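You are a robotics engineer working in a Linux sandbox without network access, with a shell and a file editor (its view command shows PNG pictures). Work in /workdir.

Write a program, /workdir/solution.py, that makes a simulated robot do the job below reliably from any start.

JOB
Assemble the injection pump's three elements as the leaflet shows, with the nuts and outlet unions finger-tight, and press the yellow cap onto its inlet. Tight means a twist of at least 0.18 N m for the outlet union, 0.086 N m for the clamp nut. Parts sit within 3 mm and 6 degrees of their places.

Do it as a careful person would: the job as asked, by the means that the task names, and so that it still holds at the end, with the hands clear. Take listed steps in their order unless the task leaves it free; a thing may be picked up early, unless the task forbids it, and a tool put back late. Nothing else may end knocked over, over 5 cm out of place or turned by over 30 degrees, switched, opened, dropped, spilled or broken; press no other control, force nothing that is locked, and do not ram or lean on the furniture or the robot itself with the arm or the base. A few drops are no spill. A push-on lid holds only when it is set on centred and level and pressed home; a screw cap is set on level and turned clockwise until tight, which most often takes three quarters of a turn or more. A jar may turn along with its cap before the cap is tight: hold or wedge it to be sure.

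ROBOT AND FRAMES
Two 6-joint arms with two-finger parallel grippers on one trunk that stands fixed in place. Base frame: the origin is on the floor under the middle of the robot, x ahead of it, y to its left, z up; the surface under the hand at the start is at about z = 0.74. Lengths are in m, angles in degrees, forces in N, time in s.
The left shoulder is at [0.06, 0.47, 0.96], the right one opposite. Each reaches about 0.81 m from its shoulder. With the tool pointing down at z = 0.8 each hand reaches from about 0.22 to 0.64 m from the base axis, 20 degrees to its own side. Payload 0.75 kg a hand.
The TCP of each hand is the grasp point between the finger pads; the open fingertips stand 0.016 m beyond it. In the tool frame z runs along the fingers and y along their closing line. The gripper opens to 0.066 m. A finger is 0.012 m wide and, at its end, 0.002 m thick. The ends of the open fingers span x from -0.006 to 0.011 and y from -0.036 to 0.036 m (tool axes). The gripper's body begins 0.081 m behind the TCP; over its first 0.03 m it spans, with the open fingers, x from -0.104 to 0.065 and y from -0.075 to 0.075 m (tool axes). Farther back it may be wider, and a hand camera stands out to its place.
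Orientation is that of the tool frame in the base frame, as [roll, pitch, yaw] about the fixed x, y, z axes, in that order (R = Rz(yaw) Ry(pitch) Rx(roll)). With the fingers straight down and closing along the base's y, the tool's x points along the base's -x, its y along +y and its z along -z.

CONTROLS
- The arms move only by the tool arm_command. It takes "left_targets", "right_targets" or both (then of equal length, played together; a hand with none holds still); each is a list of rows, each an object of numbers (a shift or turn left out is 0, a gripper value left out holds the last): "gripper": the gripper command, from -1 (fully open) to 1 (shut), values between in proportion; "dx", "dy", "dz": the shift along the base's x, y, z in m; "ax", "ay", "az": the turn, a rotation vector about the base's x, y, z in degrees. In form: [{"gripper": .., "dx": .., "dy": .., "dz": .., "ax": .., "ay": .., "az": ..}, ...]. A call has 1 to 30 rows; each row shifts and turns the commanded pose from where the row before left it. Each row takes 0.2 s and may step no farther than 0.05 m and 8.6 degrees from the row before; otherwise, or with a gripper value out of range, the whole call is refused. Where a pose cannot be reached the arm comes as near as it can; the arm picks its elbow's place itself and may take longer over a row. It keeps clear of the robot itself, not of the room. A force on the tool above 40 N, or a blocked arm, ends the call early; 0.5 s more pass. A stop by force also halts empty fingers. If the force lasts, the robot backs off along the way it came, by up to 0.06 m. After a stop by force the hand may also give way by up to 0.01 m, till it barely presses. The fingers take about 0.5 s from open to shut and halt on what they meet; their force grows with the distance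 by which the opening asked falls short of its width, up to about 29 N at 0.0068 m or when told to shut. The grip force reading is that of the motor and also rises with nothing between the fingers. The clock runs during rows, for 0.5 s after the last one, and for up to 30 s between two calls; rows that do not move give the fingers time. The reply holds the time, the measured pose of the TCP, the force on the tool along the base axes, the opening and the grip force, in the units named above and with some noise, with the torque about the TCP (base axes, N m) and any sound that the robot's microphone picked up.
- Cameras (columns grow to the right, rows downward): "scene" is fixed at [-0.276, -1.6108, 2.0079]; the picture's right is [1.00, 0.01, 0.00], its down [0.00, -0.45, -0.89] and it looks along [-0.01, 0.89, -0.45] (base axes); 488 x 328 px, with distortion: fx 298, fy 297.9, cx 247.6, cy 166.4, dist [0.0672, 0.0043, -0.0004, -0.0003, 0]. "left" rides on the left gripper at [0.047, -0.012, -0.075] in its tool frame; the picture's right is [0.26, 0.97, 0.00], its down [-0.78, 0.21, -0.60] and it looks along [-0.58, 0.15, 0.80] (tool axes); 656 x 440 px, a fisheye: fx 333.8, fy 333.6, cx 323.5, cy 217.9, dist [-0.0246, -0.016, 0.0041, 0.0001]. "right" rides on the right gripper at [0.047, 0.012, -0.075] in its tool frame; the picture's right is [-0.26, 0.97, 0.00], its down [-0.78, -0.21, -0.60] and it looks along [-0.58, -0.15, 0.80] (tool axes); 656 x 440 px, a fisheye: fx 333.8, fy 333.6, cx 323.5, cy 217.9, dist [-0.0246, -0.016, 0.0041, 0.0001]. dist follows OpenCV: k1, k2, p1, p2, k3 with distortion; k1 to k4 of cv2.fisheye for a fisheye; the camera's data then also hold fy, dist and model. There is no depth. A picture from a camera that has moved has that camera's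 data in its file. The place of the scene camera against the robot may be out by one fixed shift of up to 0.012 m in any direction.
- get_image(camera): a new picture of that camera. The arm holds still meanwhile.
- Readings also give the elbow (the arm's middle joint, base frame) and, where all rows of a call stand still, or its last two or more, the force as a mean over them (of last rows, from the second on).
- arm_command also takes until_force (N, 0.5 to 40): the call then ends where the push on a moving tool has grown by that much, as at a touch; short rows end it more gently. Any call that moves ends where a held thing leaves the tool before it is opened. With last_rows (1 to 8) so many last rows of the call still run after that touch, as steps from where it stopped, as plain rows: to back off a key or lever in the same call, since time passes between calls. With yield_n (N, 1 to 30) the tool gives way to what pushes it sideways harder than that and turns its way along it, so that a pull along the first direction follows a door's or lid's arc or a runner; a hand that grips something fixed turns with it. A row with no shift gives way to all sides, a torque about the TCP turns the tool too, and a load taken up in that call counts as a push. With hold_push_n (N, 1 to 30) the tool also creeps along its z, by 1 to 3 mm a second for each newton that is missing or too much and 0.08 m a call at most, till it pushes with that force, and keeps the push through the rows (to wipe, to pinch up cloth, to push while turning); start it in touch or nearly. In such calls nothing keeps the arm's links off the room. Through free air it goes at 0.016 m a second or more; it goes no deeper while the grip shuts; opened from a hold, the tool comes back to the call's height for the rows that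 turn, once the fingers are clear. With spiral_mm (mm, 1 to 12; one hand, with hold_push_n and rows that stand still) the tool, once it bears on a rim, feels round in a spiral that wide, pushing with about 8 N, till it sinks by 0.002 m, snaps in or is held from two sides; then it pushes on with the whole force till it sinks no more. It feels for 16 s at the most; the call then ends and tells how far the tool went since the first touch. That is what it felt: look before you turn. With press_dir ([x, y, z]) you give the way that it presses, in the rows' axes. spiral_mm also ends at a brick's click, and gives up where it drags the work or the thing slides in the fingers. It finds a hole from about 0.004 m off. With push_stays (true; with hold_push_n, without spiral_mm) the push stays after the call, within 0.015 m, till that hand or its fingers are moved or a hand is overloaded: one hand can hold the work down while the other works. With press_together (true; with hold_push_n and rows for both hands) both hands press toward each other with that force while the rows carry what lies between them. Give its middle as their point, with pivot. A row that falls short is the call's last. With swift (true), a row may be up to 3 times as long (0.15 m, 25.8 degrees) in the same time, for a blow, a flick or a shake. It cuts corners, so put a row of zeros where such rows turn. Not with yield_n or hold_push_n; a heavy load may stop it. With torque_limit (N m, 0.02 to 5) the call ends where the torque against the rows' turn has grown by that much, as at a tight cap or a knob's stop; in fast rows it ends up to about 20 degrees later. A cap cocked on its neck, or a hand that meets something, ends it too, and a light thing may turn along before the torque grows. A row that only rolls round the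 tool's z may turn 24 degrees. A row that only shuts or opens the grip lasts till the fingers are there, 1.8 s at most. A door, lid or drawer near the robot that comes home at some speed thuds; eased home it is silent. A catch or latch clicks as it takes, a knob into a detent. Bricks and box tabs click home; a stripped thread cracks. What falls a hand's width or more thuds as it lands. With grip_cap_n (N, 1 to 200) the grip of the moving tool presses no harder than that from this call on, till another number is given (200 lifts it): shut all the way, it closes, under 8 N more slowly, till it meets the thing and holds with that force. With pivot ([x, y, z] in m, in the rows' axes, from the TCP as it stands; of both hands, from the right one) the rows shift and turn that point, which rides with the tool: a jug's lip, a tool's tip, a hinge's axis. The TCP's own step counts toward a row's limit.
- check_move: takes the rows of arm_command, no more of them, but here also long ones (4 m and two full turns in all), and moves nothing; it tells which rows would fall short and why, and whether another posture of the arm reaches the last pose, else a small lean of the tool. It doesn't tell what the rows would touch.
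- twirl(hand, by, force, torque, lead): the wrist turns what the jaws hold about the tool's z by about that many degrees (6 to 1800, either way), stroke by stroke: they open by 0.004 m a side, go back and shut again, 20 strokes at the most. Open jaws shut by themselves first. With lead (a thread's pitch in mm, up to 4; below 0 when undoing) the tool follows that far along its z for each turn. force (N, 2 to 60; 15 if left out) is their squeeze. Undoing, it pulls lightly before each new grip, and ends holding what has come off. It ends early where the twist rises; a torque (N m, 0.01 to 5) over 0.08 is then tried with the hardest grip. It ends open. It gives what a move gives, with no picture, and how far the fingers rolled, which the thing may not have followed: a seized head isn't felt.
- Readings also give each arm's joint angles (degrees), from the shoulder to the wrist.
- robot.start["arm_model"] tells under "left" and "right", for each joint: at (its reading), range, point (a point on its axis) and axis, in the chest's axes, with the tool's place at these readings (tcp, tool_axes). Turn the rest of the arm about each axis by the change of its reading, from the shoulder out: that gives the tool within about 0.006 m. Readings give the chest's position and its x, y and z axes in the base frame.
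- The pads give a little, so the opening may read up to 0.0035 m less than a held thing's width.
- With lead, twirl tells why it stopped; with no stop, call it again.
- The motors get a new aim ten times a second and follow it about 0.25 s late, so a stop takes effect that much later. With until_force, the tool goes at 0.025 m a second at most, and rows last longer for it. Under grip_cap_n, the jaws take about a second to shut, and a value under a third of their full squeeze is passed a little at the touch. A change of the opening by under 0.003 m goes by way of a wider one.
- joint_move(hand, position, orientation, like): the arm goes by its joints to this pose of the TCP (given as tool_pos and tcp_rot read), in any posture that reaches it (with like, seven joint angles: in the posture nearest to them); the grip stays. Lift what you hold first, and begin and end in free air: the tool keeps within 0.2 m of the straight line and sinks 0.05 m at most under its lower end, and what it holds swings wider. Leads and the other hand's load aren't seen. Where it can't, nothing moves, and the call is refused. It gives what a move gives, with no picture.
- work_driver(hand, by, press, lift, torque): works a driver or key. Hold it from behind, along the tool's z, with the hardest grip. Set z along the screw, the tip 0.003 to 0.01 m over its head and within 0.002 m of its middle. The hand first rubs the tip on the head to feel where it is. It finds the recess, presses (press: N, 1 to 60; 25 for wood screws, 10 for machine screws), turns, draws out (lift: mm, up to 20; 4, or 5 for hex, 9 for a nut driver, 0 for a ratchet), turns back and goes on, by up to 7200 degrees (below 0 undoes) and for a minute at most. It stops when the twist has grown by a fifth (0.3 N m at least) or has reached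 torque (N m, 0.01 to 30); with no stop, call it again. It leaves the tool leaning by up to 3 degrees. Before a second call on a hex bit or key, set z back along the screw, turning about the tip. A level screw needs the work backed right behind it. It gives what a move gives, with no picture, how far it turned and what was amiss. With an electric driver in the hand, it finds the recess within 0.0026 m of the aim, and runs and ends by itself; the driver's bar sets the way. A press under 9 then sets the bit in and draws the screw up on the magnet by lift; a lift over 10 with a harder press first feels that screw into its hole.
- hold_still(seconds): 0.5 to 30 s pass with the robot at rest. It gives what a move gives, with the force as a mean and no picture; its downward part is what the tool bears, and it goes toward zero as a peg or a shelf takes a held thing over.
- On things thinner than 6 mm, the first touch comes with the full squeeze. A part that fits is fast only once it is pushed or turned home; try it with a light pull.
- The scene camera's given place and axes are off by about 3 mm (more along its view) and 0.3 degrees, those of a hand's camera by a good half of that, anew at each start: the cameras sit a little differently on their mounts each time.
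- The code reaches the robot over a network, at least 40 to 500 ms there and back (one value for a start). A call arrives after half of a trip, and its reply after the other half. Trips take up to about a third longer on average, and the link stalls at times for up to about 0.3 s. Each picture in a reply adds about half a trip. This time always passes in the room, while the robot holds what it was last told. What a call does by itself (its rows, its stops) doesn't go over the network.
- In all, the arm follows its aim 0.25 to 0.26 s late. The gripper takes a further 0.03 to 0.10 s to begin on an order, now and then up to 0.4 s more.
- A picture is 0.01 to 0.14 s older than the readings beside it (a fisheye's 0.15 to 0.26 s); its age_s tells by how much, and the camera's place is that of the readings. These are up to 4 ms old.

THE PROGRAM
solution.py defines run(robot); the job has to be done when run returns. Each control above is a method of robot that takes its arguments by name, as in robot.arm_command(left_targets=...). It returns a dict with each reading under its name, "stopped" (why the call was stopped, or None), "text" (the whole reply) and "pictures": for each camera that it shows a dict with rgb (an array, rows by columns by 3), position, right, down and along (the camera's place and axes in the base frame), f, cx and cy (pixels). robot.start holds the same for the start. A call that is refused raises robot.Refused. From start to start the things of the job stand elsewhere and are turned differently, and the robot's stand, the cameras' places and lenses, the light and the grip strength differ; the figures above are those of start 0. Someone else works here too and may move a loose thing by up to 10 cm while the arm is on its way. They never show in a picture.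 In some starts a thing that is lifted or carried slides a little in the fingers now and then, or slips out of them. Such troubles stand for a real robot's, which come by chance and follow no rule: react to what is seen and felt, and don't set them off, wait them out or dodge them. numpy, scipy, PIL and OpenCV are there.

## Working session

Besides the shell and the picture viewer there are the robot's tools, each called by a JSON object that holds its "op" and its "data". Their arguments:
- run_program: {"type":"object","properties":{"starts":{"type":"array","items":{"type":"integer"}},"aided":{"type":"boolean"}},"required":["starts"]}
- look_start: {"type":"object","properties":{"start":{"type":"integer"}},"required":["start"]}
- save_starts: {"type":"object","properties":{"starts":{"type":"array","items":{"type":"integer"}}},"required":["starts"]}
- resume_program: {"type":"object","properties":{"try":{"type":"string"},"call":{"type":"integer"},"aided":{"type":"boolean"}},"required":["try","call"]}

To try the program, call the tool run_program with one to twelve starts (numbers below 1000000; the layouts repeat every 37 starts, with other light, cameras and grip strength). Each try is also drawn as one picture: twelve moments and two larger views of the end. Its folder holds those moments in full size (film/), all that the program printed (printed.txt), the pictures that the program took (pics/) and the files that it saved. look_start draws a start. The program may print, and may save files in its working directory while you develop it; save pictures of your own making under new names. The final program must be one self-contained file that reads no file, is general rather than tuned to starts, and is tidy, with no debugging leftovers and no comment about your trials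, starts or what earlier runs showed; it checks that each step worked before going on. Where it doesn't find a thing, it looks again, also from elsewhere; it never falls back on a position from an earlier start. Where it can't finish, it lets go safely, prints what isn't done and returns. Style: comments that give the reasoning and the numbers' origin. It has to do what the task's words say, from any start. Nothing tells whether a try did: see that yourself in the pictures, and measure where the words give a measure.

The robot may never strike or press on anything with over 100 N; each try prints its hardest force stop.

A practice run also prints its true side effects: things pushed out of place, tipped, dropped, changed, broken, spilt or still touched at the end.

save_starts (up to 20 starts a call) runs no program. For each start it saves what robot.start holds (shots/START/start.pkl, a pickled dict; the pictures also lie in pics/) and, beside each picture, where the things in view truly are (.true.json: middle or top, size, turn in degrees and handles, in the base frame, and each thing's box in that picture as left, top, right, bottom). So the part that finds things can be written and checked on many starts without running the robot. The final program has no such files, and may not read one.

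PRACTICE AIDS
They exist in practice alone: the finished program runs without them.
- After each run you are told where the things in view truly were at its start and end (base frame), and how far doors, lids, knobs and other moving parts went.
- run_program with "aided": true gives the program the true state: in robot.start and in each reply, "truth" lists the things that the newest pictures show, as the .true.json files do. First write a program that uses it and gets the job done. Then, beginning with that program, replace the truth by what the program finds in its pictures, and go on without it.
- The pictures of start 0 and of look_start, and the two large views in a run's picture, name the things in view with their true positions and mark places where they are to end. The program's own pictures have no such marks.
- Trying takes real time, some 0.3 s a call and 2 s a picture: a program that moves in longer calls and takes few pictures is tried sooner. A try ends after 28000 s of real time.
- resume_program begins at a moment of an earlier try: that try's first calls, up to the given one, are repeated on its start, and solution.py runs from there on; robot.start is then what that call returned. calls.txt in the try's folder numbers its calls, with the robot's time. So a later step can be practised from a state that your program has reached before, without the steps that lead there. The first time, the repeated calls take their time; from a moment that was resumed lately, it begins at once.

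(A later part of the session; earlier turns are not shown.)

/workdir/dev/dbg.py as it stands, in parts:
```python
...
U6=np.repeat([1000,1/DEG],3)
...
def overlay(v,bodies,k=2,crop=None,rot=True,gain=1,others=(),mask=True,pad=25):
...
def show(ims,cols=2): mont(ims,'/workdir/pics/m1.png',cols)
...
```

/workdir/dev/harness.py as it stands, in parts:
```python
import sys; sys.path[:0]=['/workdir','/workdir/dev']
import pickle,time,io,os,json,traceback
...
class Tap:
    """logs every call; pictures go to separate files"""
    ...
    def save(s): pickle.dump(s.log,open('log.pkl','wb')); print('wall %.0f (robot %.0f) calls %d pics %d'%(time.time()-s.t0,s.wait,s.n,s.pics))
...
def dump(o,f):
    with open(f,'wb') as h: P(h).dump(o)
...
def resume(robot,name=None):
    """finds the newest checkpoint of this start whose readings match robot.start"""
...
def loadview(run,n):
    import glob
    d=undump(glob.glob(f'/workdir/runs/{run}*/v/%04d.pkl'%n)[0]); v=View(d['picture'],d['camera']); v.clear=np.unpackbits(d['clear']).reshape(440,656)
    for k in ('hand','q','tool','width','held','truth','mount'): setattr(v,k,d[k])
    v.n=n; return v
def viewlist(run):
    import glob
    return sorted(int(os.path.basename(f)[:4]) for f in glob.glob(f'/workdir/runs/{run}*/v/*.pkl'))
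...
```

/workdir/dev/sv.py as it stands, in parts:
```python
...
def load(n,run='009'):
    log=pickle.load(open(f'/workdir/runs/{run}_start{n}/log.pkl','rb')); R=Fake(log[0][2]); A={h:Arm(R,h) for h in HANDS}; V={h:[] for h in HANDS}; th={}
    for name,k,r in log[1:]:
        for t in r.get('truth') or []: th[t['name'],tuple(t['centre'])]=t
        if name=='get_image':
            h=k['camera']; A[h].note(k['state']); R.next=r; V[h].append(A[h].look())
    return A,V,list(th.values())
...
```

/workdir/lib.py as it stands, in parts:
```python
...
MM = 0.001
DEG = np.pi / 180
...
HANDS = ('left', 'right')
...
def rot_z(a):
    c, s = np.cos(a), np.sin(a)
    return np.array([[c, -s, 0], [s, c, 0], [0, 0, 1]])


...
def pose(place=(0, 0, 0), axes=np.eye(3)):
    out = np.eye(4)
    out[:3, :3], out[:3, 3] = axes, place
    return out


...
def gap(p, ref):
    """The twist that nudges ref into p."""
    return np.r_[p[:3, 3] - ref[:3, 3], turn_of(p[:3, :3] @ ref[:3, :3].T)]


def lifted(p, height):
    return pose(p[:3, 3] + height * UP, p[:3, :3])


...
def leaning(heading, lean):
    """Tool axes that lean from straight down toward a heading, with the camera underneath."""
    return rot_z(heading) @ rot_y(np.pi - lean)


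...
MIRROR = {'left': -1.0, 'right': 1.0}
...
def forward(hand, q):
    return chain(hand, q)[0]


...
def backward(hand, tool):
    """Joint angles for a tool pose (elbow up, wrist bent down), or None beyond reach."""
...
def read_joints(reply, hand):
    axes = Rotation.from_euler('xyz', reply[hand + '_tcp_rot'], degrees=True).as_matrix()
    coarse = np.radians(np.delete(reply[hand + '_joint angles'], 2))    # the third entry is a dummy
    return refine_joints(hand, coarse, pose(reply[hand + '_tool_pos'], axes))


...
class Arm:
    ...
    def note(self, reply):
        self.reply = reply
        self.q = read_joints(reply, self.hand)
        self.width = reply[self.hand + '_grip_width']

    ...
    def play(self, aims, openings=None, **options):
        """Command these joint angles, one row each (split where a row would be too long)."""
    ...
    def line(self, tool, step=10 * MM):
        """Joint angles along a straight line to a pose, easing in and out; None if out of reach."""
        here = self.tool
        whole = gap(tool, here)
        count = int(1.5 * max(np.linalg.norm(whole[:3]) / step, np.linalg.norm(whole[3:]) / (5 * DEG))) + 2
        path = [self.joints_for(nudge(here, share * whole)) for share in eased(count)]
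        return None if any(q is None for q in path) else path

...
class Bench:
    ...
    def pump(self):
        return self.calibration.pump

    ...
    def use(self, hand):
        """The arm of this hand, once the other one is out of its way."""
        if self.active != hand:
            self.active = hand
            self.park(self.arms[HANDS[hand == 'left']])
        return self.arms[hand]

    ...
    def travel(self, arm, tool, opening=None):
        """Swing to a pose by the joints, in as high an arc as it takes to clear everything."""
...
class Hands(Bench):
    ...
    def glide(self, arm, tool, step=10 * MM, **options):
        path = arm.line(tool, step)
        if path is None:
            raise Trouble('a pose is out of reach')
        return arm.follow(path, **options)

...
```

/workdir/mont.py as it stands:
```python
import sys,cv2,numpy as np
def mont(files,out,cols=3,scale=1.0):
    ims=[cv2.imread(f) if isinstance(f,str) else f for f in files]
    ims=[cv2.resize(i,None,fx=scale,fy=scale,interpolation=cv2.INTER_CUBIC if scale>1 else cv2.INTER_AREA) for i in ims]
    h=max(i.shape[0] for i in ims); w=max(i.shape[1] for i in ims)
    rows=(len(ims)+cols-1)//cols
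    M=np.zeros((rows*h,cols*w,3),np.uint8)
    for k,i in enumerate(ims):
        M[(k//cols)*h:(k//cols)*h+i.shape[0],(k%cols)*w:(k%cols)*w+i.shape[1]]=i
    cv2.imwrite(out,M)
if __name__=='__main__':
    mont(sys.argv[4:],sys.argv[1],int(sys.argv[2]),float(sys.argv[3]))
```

{"op": "resume_program", "data": {"try": "010_start0", "call": 75, "aided": true}}

```text
start 0: the program ran to its end; ended at 197 s after 22 calls; force stops 0; side effects: inject barrel2 is still touched; picture: runs/012_start0/film.png
truly, at the start (base frame, m): flanged barrel middle [0.65, 0.363, 0.776], turned -90.0 degrees; valve seat middle [0.453, 0.29, 0.751], turned -72.0 degrees; delivery valve middle [0.495, 0.353, 0.759], turned -90.0 degrees; delivery spring middle [0.498, -0.182, 0.755], turned -103.0 degrees; flanged barrel middle [0.65, 0.305, 0.776], turned -90.0 degrees; valve seat middle [0.529, 0.255, 0.751], turned -97.0 degrees; delivery valve middle [0.495, 0.295, 0.759], turned -90.0 degrees; delivery spring middle [0.495, -0.239, 0.755], turned -89.0 degrees; flanged barrel middle [0.65, 0.247, 0.776], turned -90.0 degrees; valve seat middle [0.443, 0.117, 0.751], turned -79.0 degrees; delivery valve middle [0.495, 0.237, 0.759], turned -90.0 degrees; delivery spring middle [0.503, -0.289, 0.755], turned -84.0 degrees; clamp plate middle [0.65, -0.28, 0.759], turned -90.0 degrees; outlet union middle [0.676, -0.125, 0.769], turned -80.0 degrees; outlet union middle [0.575, -0.222, 0.769], turned -90.0 degrees; outlet union middle [0.578, -0.331, 0.769], turned -101.0 degrees
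truly, at the end (base frame, m): delivery spring middle [0.498, -0.182, 0.755], turned -103.0 degrees; valve seat middle [0.529, 0.255, 0.751], turned -97.0 degrees; delivery spring middle [0.495, -0.239, 0.755], turned -89.0 degrees; flanged barrel middle [0.566, -0.024, 0.892], turned -126.0 degrees; valve seat middle [0.443, 0.117, 0.751], turned -79.0 degrees; delivery valve middle [0.495, 0.237, 0.759], turned -90.0 degrees; delivery spring middle [0.503, -0.289, 0.755], turned -84.0 degrees; clamp plate middle [0.65, -0.28, 0.759], turned -90.0 degrees; outlet union middle [0.676, -0.125, 0.769], turned -80.0 degrees; outlet union middle [0.575, -0.222, 0.769], turned -90.0 degrees; outlet union middle [0.578, -0.331, 0.769], turned -101.0 degrees; clamp nut middle [0.546, -0.285, 0.746], turned -73.0 degrees; clamp nut middle [0.431, -0.354, 0.746], turned -76.0 degrees; leaflet middle [0.849, 0.156, 0.873], turned -79.0 degrees
resumed from 010_start0/ck_survey.pkl 0.9
lead [[-0.24 -1.58 -0.91 -0.07 -0.31 -0.33]
 [ 0.02 -0.31 -0.07  0.52  0.25 -0.04]]
[[  4.61  45.   -60.    -1.03]
 [  4.43  45.   -65.    -1.11]
 [  4.26  40.   -50.    -0.85]
 [  3.99  40.   -55.    -0.94]]
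fit [ 0.32  0.61 -0.02  0.02 -0.    0.24] 0.34352635744723203 244 [([0.65, 0.363, 0.776], -90.0, 0, [0.746, 0.806]), ([0.65, 0.305, 0.776], -90.0, 0, [0.746, 0.806]), ([0.65, 0.247, 0.776], -90.0, 0, [0.746, 0.806])]
miss [ 1.93  0.42  0.4   0.02 -0.19  0.03]
miss [ 2.17  1.9   1.45  0.05 -0.23  0.17]
 miss [-1.27 -2.2   0.38 -0.61  0.16 -0.69]
 miss [-1.63 -0.78 -2.74  0.06  0.2  -0.31]
 miss [-1.92 -0.69 -3.58  0.51  0.5   0.02]
fit [ 0.65 -0.55  0.05  0.02  0.07 -1.83] 0.30916199887142853 369
closed 0.0321 28.4 [-0.11 -0.23 -1.43  0.7  -0.14 -0.12]
fit [-0.77  1.5   0.62 -0.06 -0.03 -2.6 ] 0.2448208937569091 339 [([0.65, 0.363, 0.776], -90.0, 0, [0.746, 0.806]), ([0.65, 0.305, 0.776], -90.0, 0, [0.746, 0.806]), ([0.65, 0.247, 0.777], -119.0, 1, [0.746, 0.807])]
held [ 2.95  0.22 10.44]
up [ -4.57   1.8  -14.29   0.35   1.43  -0.21] 0.0302
[([0.65, 0.363, 0.776], -90.0, 0, [0.746, 0.806]), ([0.65, 0.305, 0.776], -90.0, 0, [0.746, 0.806]), ([0.647, 0.248, 0.815], -127.0, 5, [0.783, 0.848])]
over [-1.6   0.36 -5.81  0.5   0.29 -0.22]
[([0.65, 0.363, 0.776], -90.0, 0, [0.746, 0.806]), ([0.65, 0.305, 0.776], -90.0, 0, [0.746, 0.806]), ([0.566, -0.023, 0.925], -126.0, 5, [0.892, 0.957])]
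hover [-1.8  -1.03 -2.65  0.18  0.27 -0.46]
[([0.65, 0.363, 0.776], -90.0, 0, [0.746, 0.806]), ([0.65, 0.305, 0.776], -90.0, 0, [0.746, 0.806]), ([0.566, -0.024, 0.892], -126.0, 6, [0.859, 0.925])]
== ck hover call 97 t 196.3
wall 75 (robot 74) calls 97 pics 6
```

```bash
cd /workdir && cat > dev/vs.py <<'EOF'
# usage: vs.py run [n ...] : pictures of a run, upright, cropped round the fingers
import sys; sys.path[:0]=['/workdir','/workdir/dev']
from harness import *
from dbg import *
run=sys.argv[1]; a=sys.argv[2:]; crop=(180,60,520,360); k=1.5; cols=3
if 'full' in a: a.remove('full'); crop=None; k=1; cols=2
if 'big' in a: a.remove('big'); k=2.3; cols=2
ns=[int(x) for x in a] or viewlist(run); ims=[]
for n in ns:
    v=loadview(run,n); c=crop and (crop if v.hand=='left' else (656-crop[2],crop[1],656-crop[0],crop[3]))
    o=overlay(v,[],k,c,mask=False,gain=1.3); cv2.putText(o,str(n),(5,18),0,0.6,(0,255,255),2); ims.append(o)
show(ims,cols); print(ns)
EOF
python3 dev/vs.py 012
```

```text
[78, 85, 88, 91, 94, 97]
```

View /workdir/pics/m1.png

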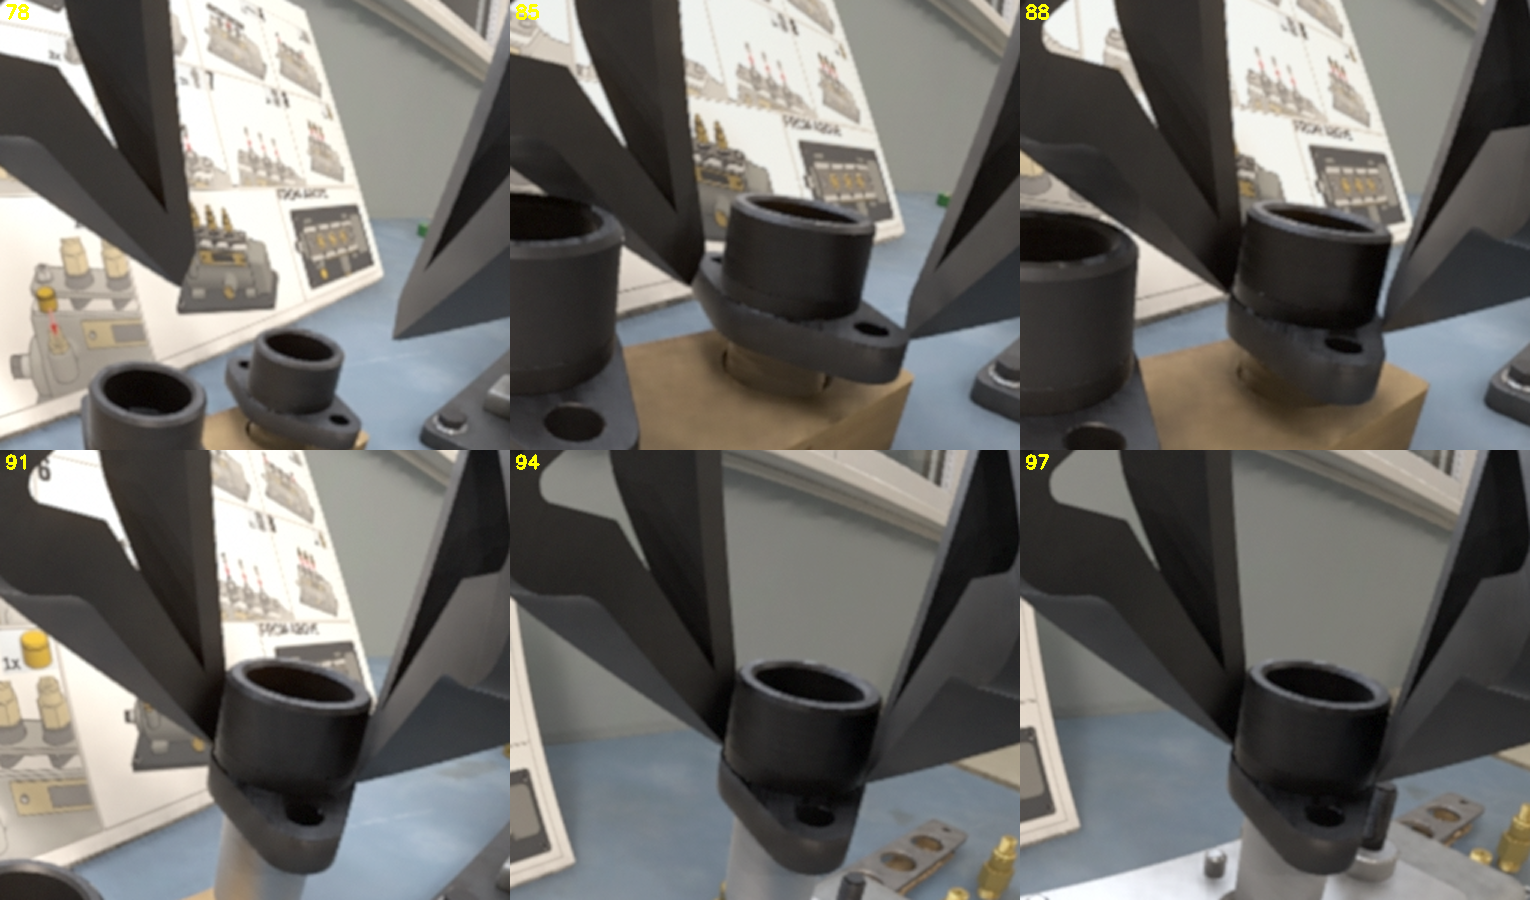

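```bash
cd /workdir && cat > solution.py <<'EOF'
import sys; sys.path[:0]=['/workdir','/workdir/dev']
from harness import *
def run(robot):
    R,B,name=resume(robot); B.__class__=Hands
    try:
        arm=B.use('left'); D=[]
        B.glide(arm,lifted(arm.tool,0.06),6*MM)
        a0=arm.aim.copy(); D.append((arm.aim.copy(),arm.q.copy(),R.state['t']))
        sc=np.array([1,2,1.5,1,1,1])*0.06*DEG
        seq=list(range(0,12))+list(range(12,-14,-1))+list(range(-14,12))+[12,12,-12,-12,12,0,-6,6,-8,8]
        for k in seq:
            arm.play([a0+sc*k]); D.append((arm.aim.copy(),arm.q.copy(),R.state['t']))
        for i in range(3):
            arm.note(R.hold_still(seconds=2)); D.append((arm.aim.copy(),arm.q.copy(),R.state['t']))
        pickle.dump(D,open('D.pkl','wb'))
    finally: R.save()
EOF
```

```text
(no output)
```

{"op": "resume_program", "data": {"try": "012_start0", "call": 97}}

```text
start 0: the program crashed; ended at 195 s after 0 calls; force stops 1, the hardest at 40 N; side effects: inject barrel2 is still touched; picture: runs/013_start0/film.png
truly, at the start (base frame, m): flanged barrel middle [0.65, 0.363, 0.776], turned -90.0 degrees; valve seat middle [0.453, 0.29, 0.751], turned -72.0 degrees; delivery valve middle [0.495, 0.353, 0.759], turned -90.0 degrees; delivery spring middle [0.498, -0.182, 0.755], turned -103.0 degrees; flanged barrel middle [0.65, 0.305, 0.776], turned -90.0 degrees; valve seat middle [0.529, 0.255, 0.751], turned -97.0 degrees; delivery valve middle [0.495, 0.295, 0.759], turned -90.0 degrees; delivery spring middle [0.495, -0.239, 0.755], turned -89.0 degrees; flanged barrel middle [0.65, 0.247, 0.776], turned -90.0 degrees; valve seat middle [0.443, 0.117, 0.751], turned -79.0 degrees; delivery valve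 middle [0.495, 0.237, 0.759], turned -90.0 degrees; delivery spring middle [0.503, -0.289, 0.755], turned -84.0 degrees; clamp plate middle [0.65, -0.28, 0.759], turned -90.0 degrees; outlet union middle [0.676, -0.125, 0.769], turned -80.0 degrees; outlet union middle [0.575, -0.222, 0.769], turned -90.0 degrees; outlet union middle [0.578, -0.331, 0.769], turned -101.0 degrees
truly, at the end (base frame, m): delivery spring middle [0.498, -0.182, 0.755], turned -103.0 degrees; valve seat middle [0.529, 0.255, 0.751], turned -97.0 degrees; delivery spring middle [0.495, -0.239, 0.755], turned -89.0 degrees; flanged barrel middle [0.557, -0.012, 0.876], turned -148.0 degrees; valve seat middle [0.443, 0.117, 0.751], turned -79.0 degrees; delivery valve middle [0.495, 0.237, 0.759], turned -90.0 degrees; delivery spring middle [0.503, -0.289, 0.755], turned -84.0 degrees; clamp plate middle [0.65, -0.28, 0.759], turned -90.0 degrees; outlet union middle [0.676, -0.125, 0.769], turned -80.0 degrees; outlet union middle [0.575, -0.222, 0.769], turned -90.0 degrees; outlet union middle [0.578, -0.331, 0.769], turned -101.0 degrees; clamp nut middle [0.431, -0.354, 0.746], turned -76.0 degrees; leaflet middle [0.849, 0.156, 0.873], turned -79.0 degrees
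no checkpoint for t=194.9 (np.float64(27.040000000000035), '/workdir/runs/012_start0/ck_hover.pkl')
```

```bash
cd /workdir && paste <(tail -26 runs/012_start0/calls.txt) <(tail -26 runs/013_start0/calls.txt); head -5 runs/013_start0/calls.txt; paste <(head -12 runs/010_start0/calls.txt) <(head -12 runs/012_start0/calls.txt) <(head -12 runs/013_start0/calls.txt); cat runs/013_start0/printed.txt
```

```text
72 134.8 s hold_still	72 134.8 s hold_still
73 135.1 s get_image	73 135.1 s get_image
74 159.1 s arm_command	74 159.1 s arm_command
75 156.7 s arm_command	75 156.7 s arm_command
76 162.4 s arm_command	76 162.4 s arm_command
77 163.9 s hold_still	77 163.9 s hold_still
78 164.2 s get_image	78 164.2 s get_image
79 167.1 s arm_command	79 166.8 s arm_command
80 169.4 s arm_command	80 169.1 s arm_command
81 170.6 s arm_command	81 170.3 s arm_command
82 171.8 s arm_command	82 171.5 s arm_command
83 173.1 s arm_command	83 172.8 s arm_command
84 174.6 s hold_still	84 174.3 s hold_still
85 174.9 s get_image	85 174.4 s get_image
86 177.0 s arm_command	86 176.5 s arm_command
87 178.7 s hold_still	87 178.2 s hold_still
88 179.0 s get_image	88 178.5 s get_image
89 183.1 s arm_command	89 181.7 s arm_command
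90 184.7 s hold_still	90 183.2 s hold_still
91 185.0 s get_image	91 183.4 s get_image
92 189.9 s arm_command	92 188.3 s arm_command
93 191.4 s hold_still	93 189.8 s hold_still
94 191.8 s get_image	94 190.2 s get_image
95 194.8 s arm_command	95 193.2 s arm_command
96 196.3 s hold_still	96 194.6 s hold_still
97 196.6 s get_image	97 194.9 s get_image
1 1.0 s joint_move
2 5.0 s arm_command
3 6.0 s joint_move
4 8.1 s arm_command
5 9.6 s hold_still
1 1.0 s joint_move	1 1.0 s joint_move	1 1.0 s joint_move
2 5.0 s arm_command	2 5.0 s arm_command	2 5.0 s arm_command
3 6.0 s joint_move	3 6.0 s joint_move	3 6.0 s joint_move
4 8.1 s arm_command	4 8.1 s arm_command	4 8.1 s arm_command
5 9.6 s hold_still	5 9.6 s hold_still	5 9.6 s hold_still
6 10.0 s get_image	6 10.0 s get_image	6 10.0 s get_image
7 12.5 s arm_command	7 12.5 s arm_command	7 12.5 s arm_command
8 14.0 s hold_still	8 14.0 s hold_still	8 14.0 s hold_still
9 14.3 s get_image	9 14.3 s get_image	9 14.3 s get_image
10 16.8 s arm_command	10 16.8 s arm_command	10 16.8 s arm_command
11 18.3 s hold_still	11 18.3 s hold_still	11 18.3 s hold_still
12 18.7 s get_image	12 18.7 s get_image	12 18.7 s get_image
no checkpoint for t=194.9 (np.float64(27.040000000000035), '/workdir/runs/012_start0/ck_hover.pkl')
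```

View /workdir/runs/013_start0/film.png

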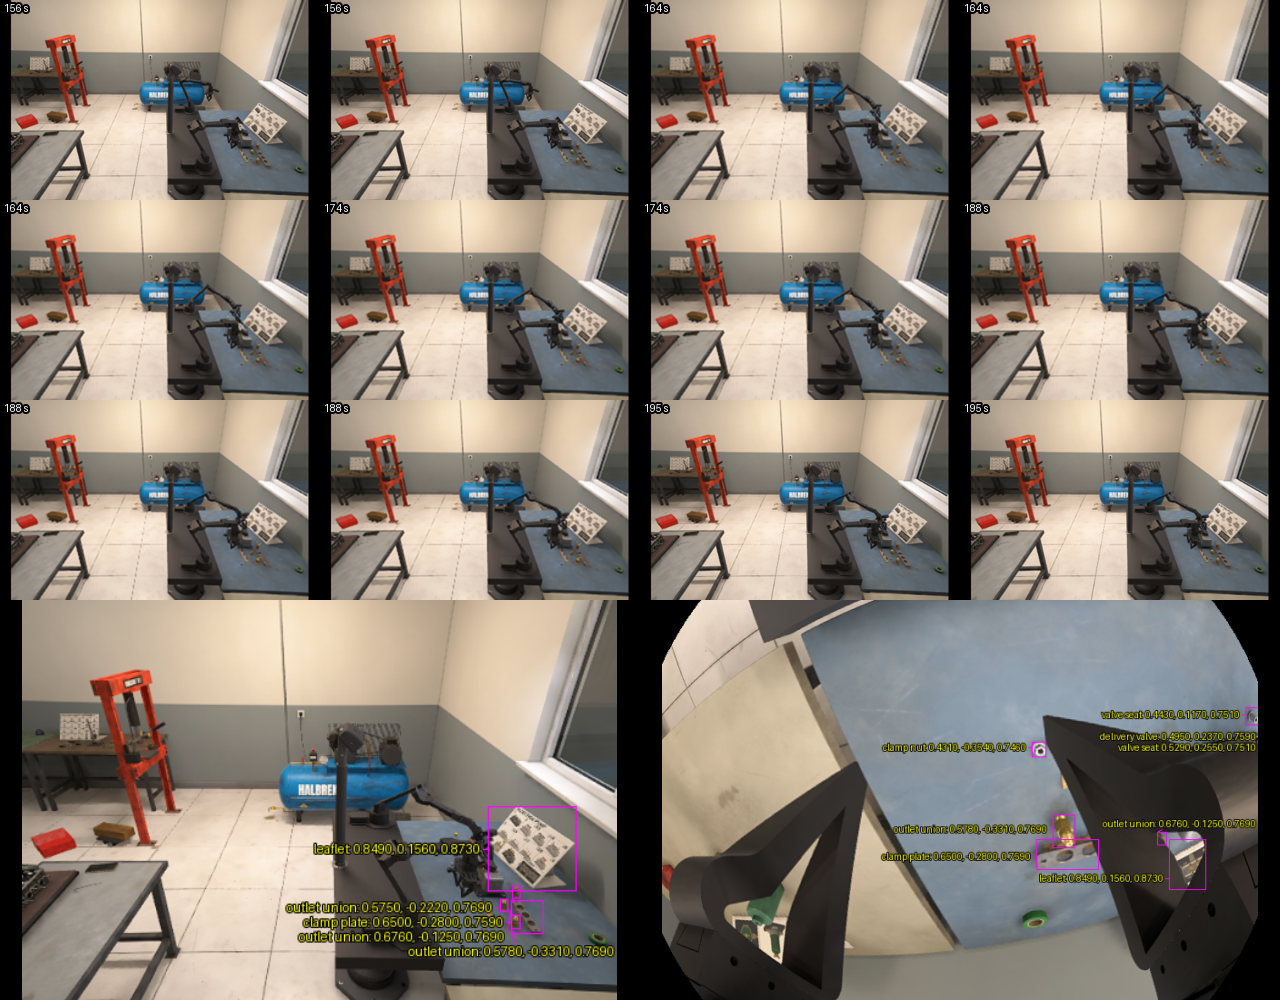

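```bash
cd /workdir && cat > solution.py <<'EOF'
import sys; sys.path[:0]=['/workdir','/workdir/dev']
from harness import *
def run(robot):
    R,B,name=resume(robot); B.__class__=Hands
    try:
        arm=B.use('left'); D=[]
        B.travel(arm,pose(B.pump[:3,3]+[0,0,0.08],leaning(-42*DEG,35*DEG)),0.02)
        a0=arm.aim.copy(); D.append((arm.aim.copy(),arm.q.copy(),R.state['t']))
        sc=np.array([1,2,1.5,1,1,1])*0.06*DEG
        seq=list(range(0,12))+list(range(12,-14,-1))+list(range(-14,12))+[12,12,-12,-12,12,0,-6,6,-8,8]
        for k in seq:
            arm.play([a0+sc*k]); D.append((arm.aim.copy(),arm.q.copy(),R.state['t']))
        for i in range(3):
            arm.note(R.hold_still(seconds=2)); D.append((arm.aim.copy(),arm.q.copy(),R.state['t']))
        pickle.dump(D,open('D.pkl','wb'))
    finally: R.save()
EOF
```

```text
(no output)
```

{"op": "resume_program", "data": {"try": "010_start0", "call": 75}}

```text
start 0: the program ran to its end; ended at 250 s after 78 calls; force stops 0; side effects: none; picture: runs/014_start0/film.png
truly, at the start (base frame, m): flanged barrel middle [0.65, 0.363, 0.776], turned -90.0 degrees; valve seat middle [0.453, 0.29, 0.751], turned -72.0 degrees; delivery valve middle [0.495, 0.353, 0.759], turned -90.0 degrees; delivery spring middle [0.498, -0.182, 0.755], turned -103.0 degrees; flanged barrel middle [0.65, 0.305, 0.776], turned -90.0 degrees; valve seat middle [0.529, 0.255, 0.751], turned -97.0 degrees; delivery valve middle [0.495, 0.295, 0.759], turned -90.0 degrees; delivery spring middle [0.495, -0.239, 0.755], turned -89.0 degrees; flanged barrel middle [0.65, 0.247, 0.776], turned -90.0 degrees; valve seat middle [0.443, 0.117, 0.751], turned -79.0 degrees; delivery valve middle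 [0.495, 0.237, 0.759], turned -90.0 degrees; delivery spring middle [0.503, -0.289, 0.755], turned -84.0 degrees; clamp plate middle [0.65, -0.28, 0.759], turned -90.0 degrees; outlet union middle [0.676, -0.125, 0.769], turned -80.0 degrees; outlet union middle [0.575, -0.222, 0.769], turned -90.0 degrees; outlet union middle [0.578, -0.331, 0.769], turned -101.0 degrees
truly, at the end (base frame, m): flanged barrel middle [0.65, 0.363, 0.776], turned -90.0 degrees; delivery valve middle [0.495, 0.353, 0.759], turned -90.0 degrees; delivery spring middle [0.498, -0.182, 0.755], turned -103.0 degrees; flanged barrel middle [0.65, 0.305, 0.776], turned -90.0 degrees; valve seat middle [0.529, 0.255, 0.751], turned -97.0 degrees; delivery spring middle [0.495, -0.239, 0.755], turned -89.0 degrees; flanged barrel middle [0.65, 0.247, 0.776], turned -90.0 degrees; valve seat middle [0.443, 0.117, 0.751], turned -79.0 degrees; delivery valve middle [0.495, 0.237, 0.759], turned -90.0 degrees; delivery spring middle [0.503, -0.289, 0.755], turned -84.0 degrees; clamp plate middle [0.65, -0.28, 0.759], turned -90.0 degrees; outlet union middle [0.676, -0.125, 0.769], turned -80.0 degrees; outlet union middle [0.575, -0.222, 0.769], turned -90.0 degrees; outlet union middle [0.578, -0.331, 0.769], turned -101.0 degrees; clamp nut middle [0.546, -0.285, 0.746], turned -73.0 degrees; clamp nut middle [0.431, -0.354, 0.746], turned -76.0 degrees
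resumed from 010_start0/ck_survey.pkl 0.9
wall 123 (robot 122) calls 153 pics 0
```

```bash
cd /workdir && cat > dev/plot.py <<'EOF'
import cv2,numpy as np
COL=[(200,0,0),(0,0,220),(0,150,0),(180,0,180),(0,140,200),(100,100,100)]
def plot(series,w=500,h=330,title='',dots=True,line=True):
    im=np.full((h,w,3),255,np.uint8); A=np.vstack([np.c_[x,y] for x,y in series]); lo,hi=A.min(0),A.max(0); sp=hi-lo+1e-9; lo=lo-0.05*sp; hi=hi+0.05*sp
    P=lambda x,y:np.c_[40+(np.asarray(x)-lo[0])/(hi[0]-lo[0])*(w-45),(h-20)-(np.asarray(y)-lo[1])/(hi[1]-lo[1])*(h-25)].astype(int)
    for ax in (0,1):
        st=10**np.floor(np.log10(sp[ax]/3)); st*=[1,2,5][int(np.searchsorted([8,16],sp[ax]/st))]
        for t in np.arange(np.ceil(lo[ax]/st),hi[ax]/st)*st:
            a,b=(P([t,t],[lo[1],hi[1]]) if ax==0 else P([lo[0],hi[0]],[t,t])); cv2.line(im,tuple(map(int,a)),tuple(map(int,b)),(225,)*3)
            cv2.putText(im,'%g'%round(t,6),(int(a[0])-10,h-5) if ax==0 else (2,int(a[1])+4),0,0.35,(0,0,0))
    for (x,y),c in zip(series,COL*9):
        p=P(x,y)
        if line: cv2.polylines(im,[p],False,c,1,cv2.LINE_AA)
        if dots:
            for u in p: cv2.circle(im,tuple(map(int,u)),2,c,-1)
    cv2.putText(im,title,(50,14),0,0.45,(0,0,0)); return im
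EOF
python3 - <<'EOF'
import sys; sys.path[:0]=['/workdir','/workdir/dev']
from dbg import *; from plot import plot
D=pickle.load(open(sorted(glob.glob('runs/*/D.pkl'))[-1],'rb')); A=np.array([d[0] for d in D])/DEG; Q=np.array([d[1] for d in D])/DEG
print(Q[0]); show([plot([(A[:65,j]-Q[0,j],Q[:65,j]-Q[0,j]),(A[64:,j]-Q[0,j],Q[64:,j]-Q[0,j])],title='joint %d: cmd vs reading'%j) for j in range(6)],3)
EOF
```

```text
[39.28 45.62 49.13  5.61 51.04 -2.49]
```

View /workdir/pics/m1.png

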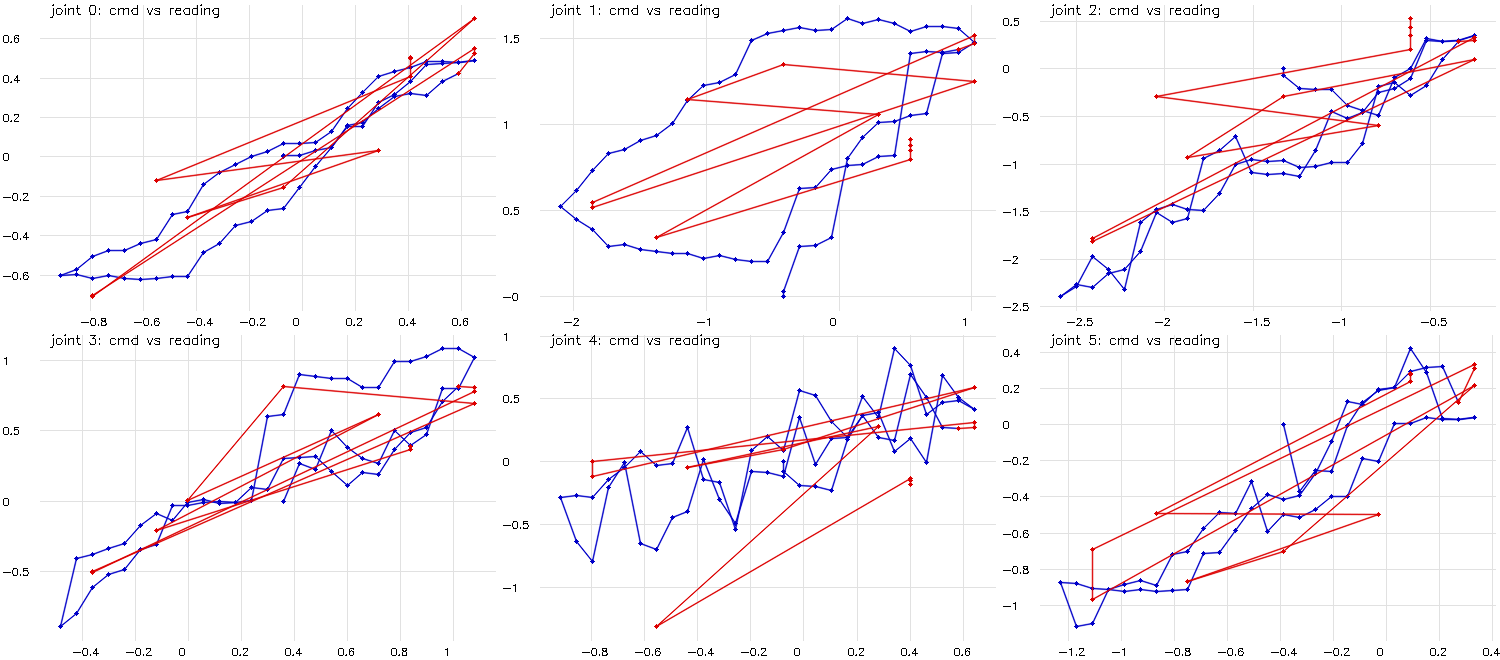

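```bash
cd /workdir && python3 - <<'EOF'
import sys; sys.path[:0]=['/workdir','/workdir/dev']
from dbg import *; from plot import plot
D=pickle.load(open(sorted(glob.glob('runs/*/D.pkl'))[-1],'rb'))
T0=forward('left',D[0][1]); H=rot_z(-42*DEG)
f=lambda q:(lambda g:np.r_[g[:3]@H,g[3:]@H]*U6)(gap(forward('left',q),T0))
A=np.array([f(d[0]) for d in D]); Q=np.array([f(d[1]) for d in D]); n=np.arange(len(D))
show([plot([(n,A[:,j]),(n,Q[:,j])],title='along side z rx ry rz'.split()[j]+': cmd blue, reading red') for j in range(6)],3)
L=pickle.load(open('runs/014_start0/log.pkl','rb'))
for l in L[5:12]: print(l[2],l[3]['t'],l[3]['left_joint angles'],l[3]['left_tool_pos'],l[3]['left_tcp_rot'])
EOF
```

```text
{'left_targets': [{'dx': -0.0009478436163866677, 'dy': -0.00035797660060586656, 'dz': -0.002157212765316663, 'ax': 0.10115104335852217, 'ay': 0.2724126087014426, 'az': -0.013719431340754961, 'gripper': 0.3939393939393939}]} 167.3 [39.4, 46.4, 0.0, 48.7, 6.0, 51.2, -2.5] [0.5657, 0.0331, 0.9309] [-174.5, 33.7, 142.1]
{'left_targets': [{'dx': -0.0009540040486853973, 'dy': -0.0003518579064646088, 'dz': -0.002153862944947127, 'ax': 0.10163320921454647, 'ay': 0.27220410879864554, 'az': -0.013404174645002799, 'gripper': 0.3939393939393939}]} 168.6 [39.4, 46.6, 0.0, 48.7, 5.9, 51.4, -2.4] [0.5655, 0.0335, 0.9295] [-174.5, 33.4, 142.2]
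{'left_targets': [{'dx': -0.0009601329178826612, 'dy': -0.0003457318052446645, 'dz': -0.0021504846376119158, 'ax': 0.10211587796313754, 'ay': 0.27199422077197116, 'az': -0.01308999406775677, 'gripper': 0.3939393939393939}]} 169.6 [39.6, 46.7, 0.0, 48.6, 5.9, 51.4, -2.3] [0.5646, 0.0325, 0.9288] [-174.5, 33.4, 142.1]
{'left_targets': [{'dx': -0.0009662301430747311, 'dy': -0.00033959846538711425, 'dz': -0.0021470779422509967, 'ax': 0.10259904219510235, 'ay': 0.271782945754049, 'az': -0.012776893413217773, 'gripper': 0.3939393939393939}]} 170.7 [39.6, 46.7, 0.0, 49.0, 6.1, 51.1, -2.3] [0.5636, 0.032, 0.9265] [-174.2, 33.3, 142.3]
{'left_targets': [{'dx': -0.0009722956443595221, 'dy': -0.0003334580554180955, 'dz': -0.0021436429582997185, 'ax': 0.1030826944988811, 'ay': 0.2715702849104128, 'az': -0.012464876458022373, 'gripper': 0.3939393939393939}]} 171.7 [39.7, 46.7, 0.0, 49.1, 6.0, 51.2, -2.1] [0.5628, 0.032, 0.9252] [-174.2, 33.0, 142.4]
{'left_targets': [{'dx': -0.000978329342834705, 'dy': -0.00032731074394261317, 'dz': -0.0021401797856829274, 'ax': 0.10356682746066846, 'ay': 0.27135623943933473, 'az': -0.01215394695101255, 'gripper': 0.3939393939393939}]} 172.8 [39.8, 46.7, 0.0, 49.4, 6.1, 51.0, -2.2] [0.5616, 0.0315, 0.9232] [-174.2, 32.9, 142.2]
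{'left_targets': [{'dx': -0.0009843311606001492, 'dy': -0.0003211566996398213, 'dz': -0.0021366885248165213, 'ax': 0.10405143366473006, 'ay': 0.27114081057187045, 'az': -0.01184410861338791, 'gripper': 0.3939393939393939}]} 173.8 [39.8, 47.1, 0.0, 49.4, 6.4, 51.7, -2.5] [0.5592, 0.032, 0.9182] [-174.0, 31.9, 142.1]
```

View /workdir/pics/m1.png

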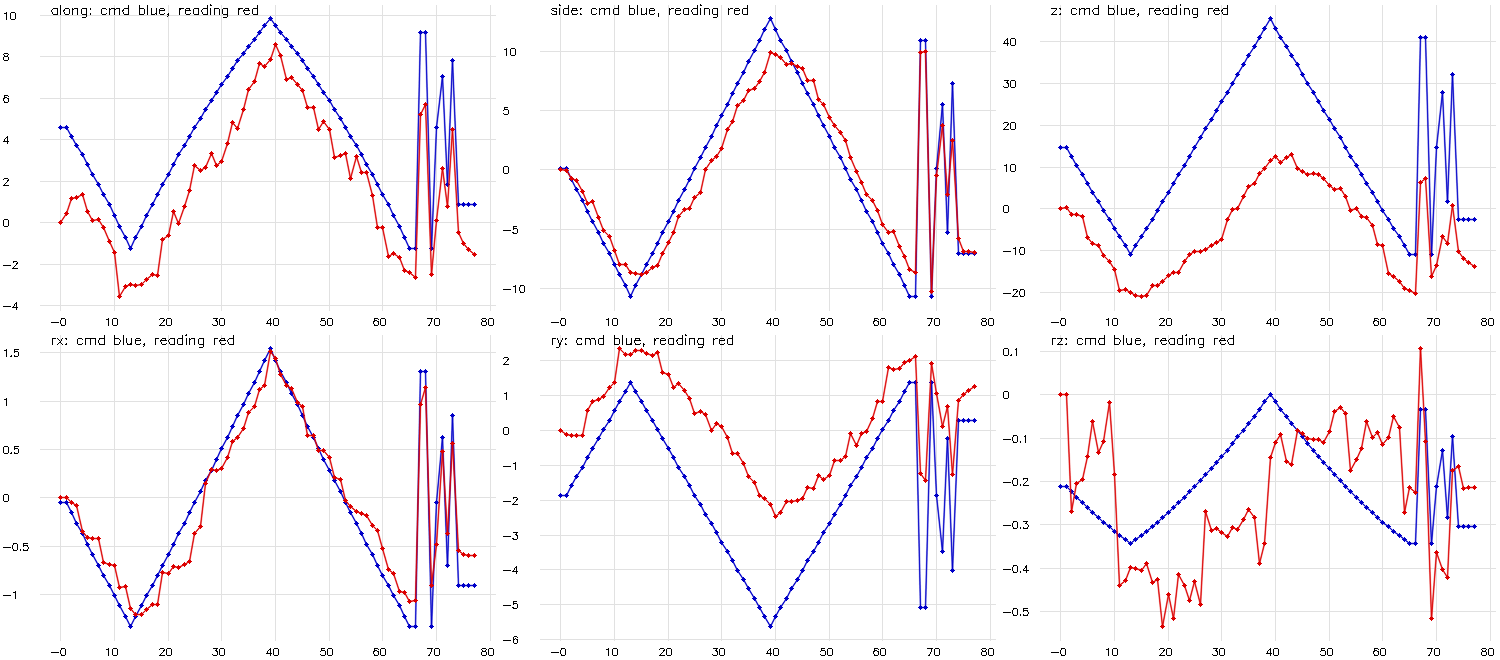

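```bash
cd /workdir && cat > solution.py <<'EOF'
import sys; sys.path[:0]=['/workdir','/workdir/dev']
from harness import *
def run(robot):
    R,B,name=resume(robot); B.__class__=Hands
    try:
        arm=B.use('left'); D=[]
        B.travel(arm,pose(B.pump[:3,3]+[0,0,0.08],leaning(-42*DEG,35*DEG)),0.02)
        rec=lambda:D.append((arm.aim.copy(),arm.q.copy(),R.state['t']))
        rec()
        for i in range(10): arm.note(R.arm_command(left_targets=[dict(dx=0)])); rec()
        for i in range(10): arm.note(R.arm_command(left_targets=[dict(dx=1e-5*(-1)**i)])); rec()
        for i in range(10): arm.note(R.arm_command(left_targets=[dict(dx=1e-4*(-1)**i)]+[dict(dx=0)]*4)); rec()
        for i in range(10): arm.note(R.arm_command(left_targets=[dict(dx=1e-3*(-1)**i)])); rec()
        for i in range(10): arm.note(R.arm_command(left_targets=[dict(dx=1e-3),dict(dx=-1e-3)]*3)); rec()
        tool=forward('left',arm.aim); ang=Rotation.from_matrix(tool[:3,:3]).as_euler('xyz',degrees=True)
        for i in range(10): arm.note(R.joint_move(hand='left',position=list(tool[:3,3]),orientation=list(ang),like=list(np.insert(arm.aim/DEG,2,0)))); rec()
        for i in range(10): arm.note(R.joint_move(hand='left',position=list(tool[:3,3]+[0.0005*i,0,0]),orientation=list(ang),like=list(np.insert(arm.aim/DEG,2,0)))); rec()
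        for i in range(5): arm.note(R.hold_still(seconds=2)); rec()
        pickle.dump(D,open('D.pkl','wb'))
    finally: R.save()
EOF
```

```text
(no output)
```

{"op": "resume_program", "data": {"try": "010_start0", "call": 75}}

```text
start 0: the program ran to its end; ended at 268 s after 76 calls; force stops 0; side effects: none; picture: runs/015_start0/film.png
truly, at the start (base frame, m): flanged barrel middle [0.65, 0.363, 0.776], turned -90.0 degrees; valve seat middle [0.453, 0.29, 0.751], turned -72.0 degrees; delivery valve middle [0.495, 0.353, 0.759], turned -90.0 degrees; delivery spring middle [0.498, -0.182, 0.755], turned -103.0 degrees; flanged barrel middle [0.65, 0.305, 0.776], turned -90.0 degrees; valve seat middle [0.529, 0.255, 0.751], turned -97.0 degrees; delivery valve middle [0.495, 0.295, 0.759], turned -90.0 degrees; delivery spring middle [0.495, -0.239, 0.755], turned -89.0 degrees; flanged barrel middle [0.65, 0.247, 0.776], turned -90.0 degrees; valve seat middle [0.443, 0.117, 0.751], turned -79.0 degrees; delivery valve middle [0.495, 0.237, 0.759], turned -90.0 degrees; delivery spring middle [0.503, -0.289, 0.755], turned -84.0 degrees; clamp plate middle [0.65, -0.28, 0.759], turned -90.0 degrees; outlet union middle [0.676, -0.125, 0.769], turned -80.0 degrees; outlet union middle [0.575, -0.222, 0.769], turned -90.0 degrees; outlet union middle [0.578, -0.331, 0.769], turned -101.0 degrees
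truly, at the end (base frame, m): flanged barrel middle [0.65, 0.363, 0.776], turned -90.0 degrees; delivery valve middle [0.495, 0.353, 0.759], turned -90.0 degrees; delivery spring middle [0.498, -0.182, 0.755], turned -103.0 degrees; flanged barrel middle [0.65, 0.305, 0.776], turned -90.0 degrees; valve seat middle [0.529, 0.255, 0.751], turned -97.0 degrees; delivery spring middle [0.495, -0.239, 0.755], turned -89.0 degrees; flanged barrel middle [0.65, 0.247, 0.776], turned -90.0 degrees; valve seat middle [0.443, 0.117, 0.751], turned -79.0 degrees; delivery valve middle [0.495, 0.237, 0.759], turned -90.0 degrees; delivery spring middle [0.503, -0.289, 0.755], turned -84.0 degrees; clamp plate middle [0.65, -0.28, 0.759], turned -90.0 degrees; outlet union middle [0.676, -0.125, 0.769], turned -80.0 degrees; outlet union middle [0.575, -0.222, 0.769], turned -90.0 degrees; outlet union middle [0.578, -0.331, 0.769], turned -101.0 degrees; clamp nut middle [0.546, -0.285, 0.746], turned -73.0 degrees; clamp nut middle [0.431, -0.354, 0.746], turned -76.0 degrees
resumed from 010_start0/ck_survey.pkl 0.9
wall 145 (robot 145) calls 151 pics 0
```

```bash
cd /workdir && python3 - <<'EOF'
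import sys; sys.path[:0]=['/workdir','/workdir/dev']
from dbg import *; from plot import plot
D=pickle.load(open(sorted(glob.glob('runs/*/D.pkl'))[-1],'rb'))
T0=forward('left',D[0][1]); H=rot_z(-42*DEG)
f=lambda q:(lambda g:np.r_[g[:3]@H,g[3:]@H]*U6)(gap(forward('left',q),T0))
Q=np.array([f(d[1]) for d in D]); n=np.arange(len(D)); J=np.array([d[1]-D[0][1] for d in D])/DEG
show([plot([(n,Q[:,j]) for j in range(3)],750,400,title='along side z (blue red green)'),plot([(n,Q[:,j]) for j in range(3,6)],750,400,title='rx ry rz'),plot([(n,J[:,j]) for j in range(3)],750,400,title='j0 j1 j2'),plot([(n,J[:,j]) for j in range(3,6)],750,400,title='j3 j4 j5')],2)
EOF
```

```text
(no output)
```

View /workdir/pics/m1.png

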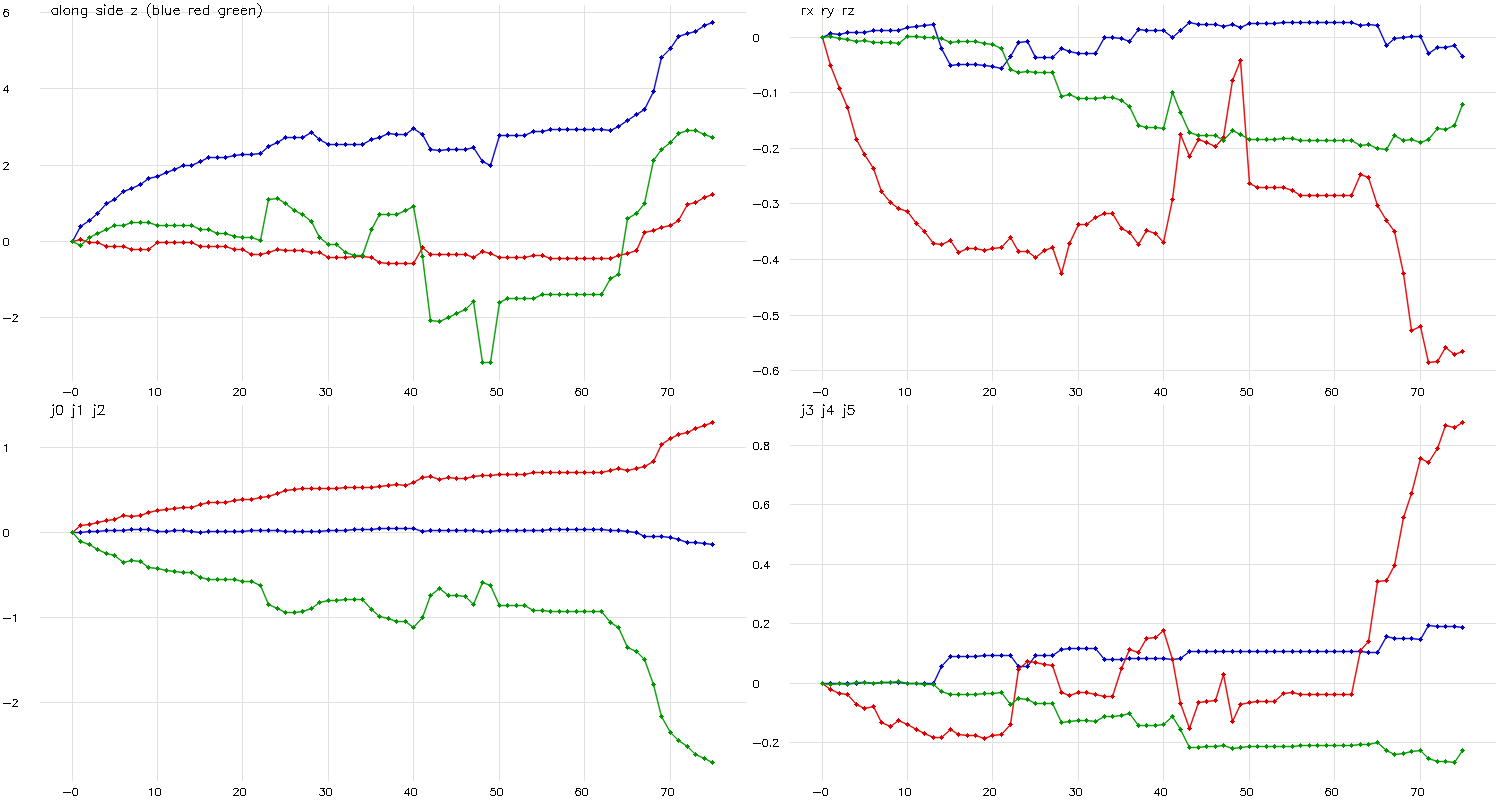

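```bash
cd /workdir
cat > solution.py <<'EOF'
import sys; sys.path[:0]=['/workdir','/workdir/dev']
from harness import *
def run(robot):
    R=Tap(robot); D=[]; rng=np.random.default_rng(int(os.getcwd().split('start')[-1]))
    def jm(h,q):
        tool=forward(h,q); ang=Rotation.from_matrix(tool[:3,:3]).as_euler('xyz',degrees=True)
        r=R.joint_move(hand=h,position=list(tool[:3,3]),orientation=list(ang),like=list(np.insert(q/DEG,2,0))); D.append((h,q.copy(),read_joints(r,h),r['t'],'jm'))
    def hs(h,q,s):
        r=R.hold_still(seconds=s); D.append((h,q.copy(),read_joints(r,h),r['t'],'hs'))
    try:
      for h in HANDS:
        m=-MIRROR[h]
        for p,hd,lean in (((0.45,0.3*m,0.92),-20,15),((0.55,0.05*m,0.97),-42,38),((0.62,0.3*m,0.92),-20,35),((0.38,0.2*m,0.9),-30,0)):
            q0=backward(h,pose(p,leaning(hd*m*DEG,lean*DEG))); jm(h,q0); hs(h,q0,1.5)
            for i in range(14):
                q=q0+rng.normal(0,1,6)*np.array([0.35,1.0,0.7,0.4,0.4,0.4])*DEG*(0.5 if i%4==3 else 1)
                jm(h,q)
                if i%3==0: hs(h,q,2)
        jm(h,backward(h,pose((0.28,0.42*m,1.03),leaning(0,0))))
      pickle.dump(D,open('D.pkl','wb'))
    finally: R.save()
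EOF
```

```text
(no output)
```

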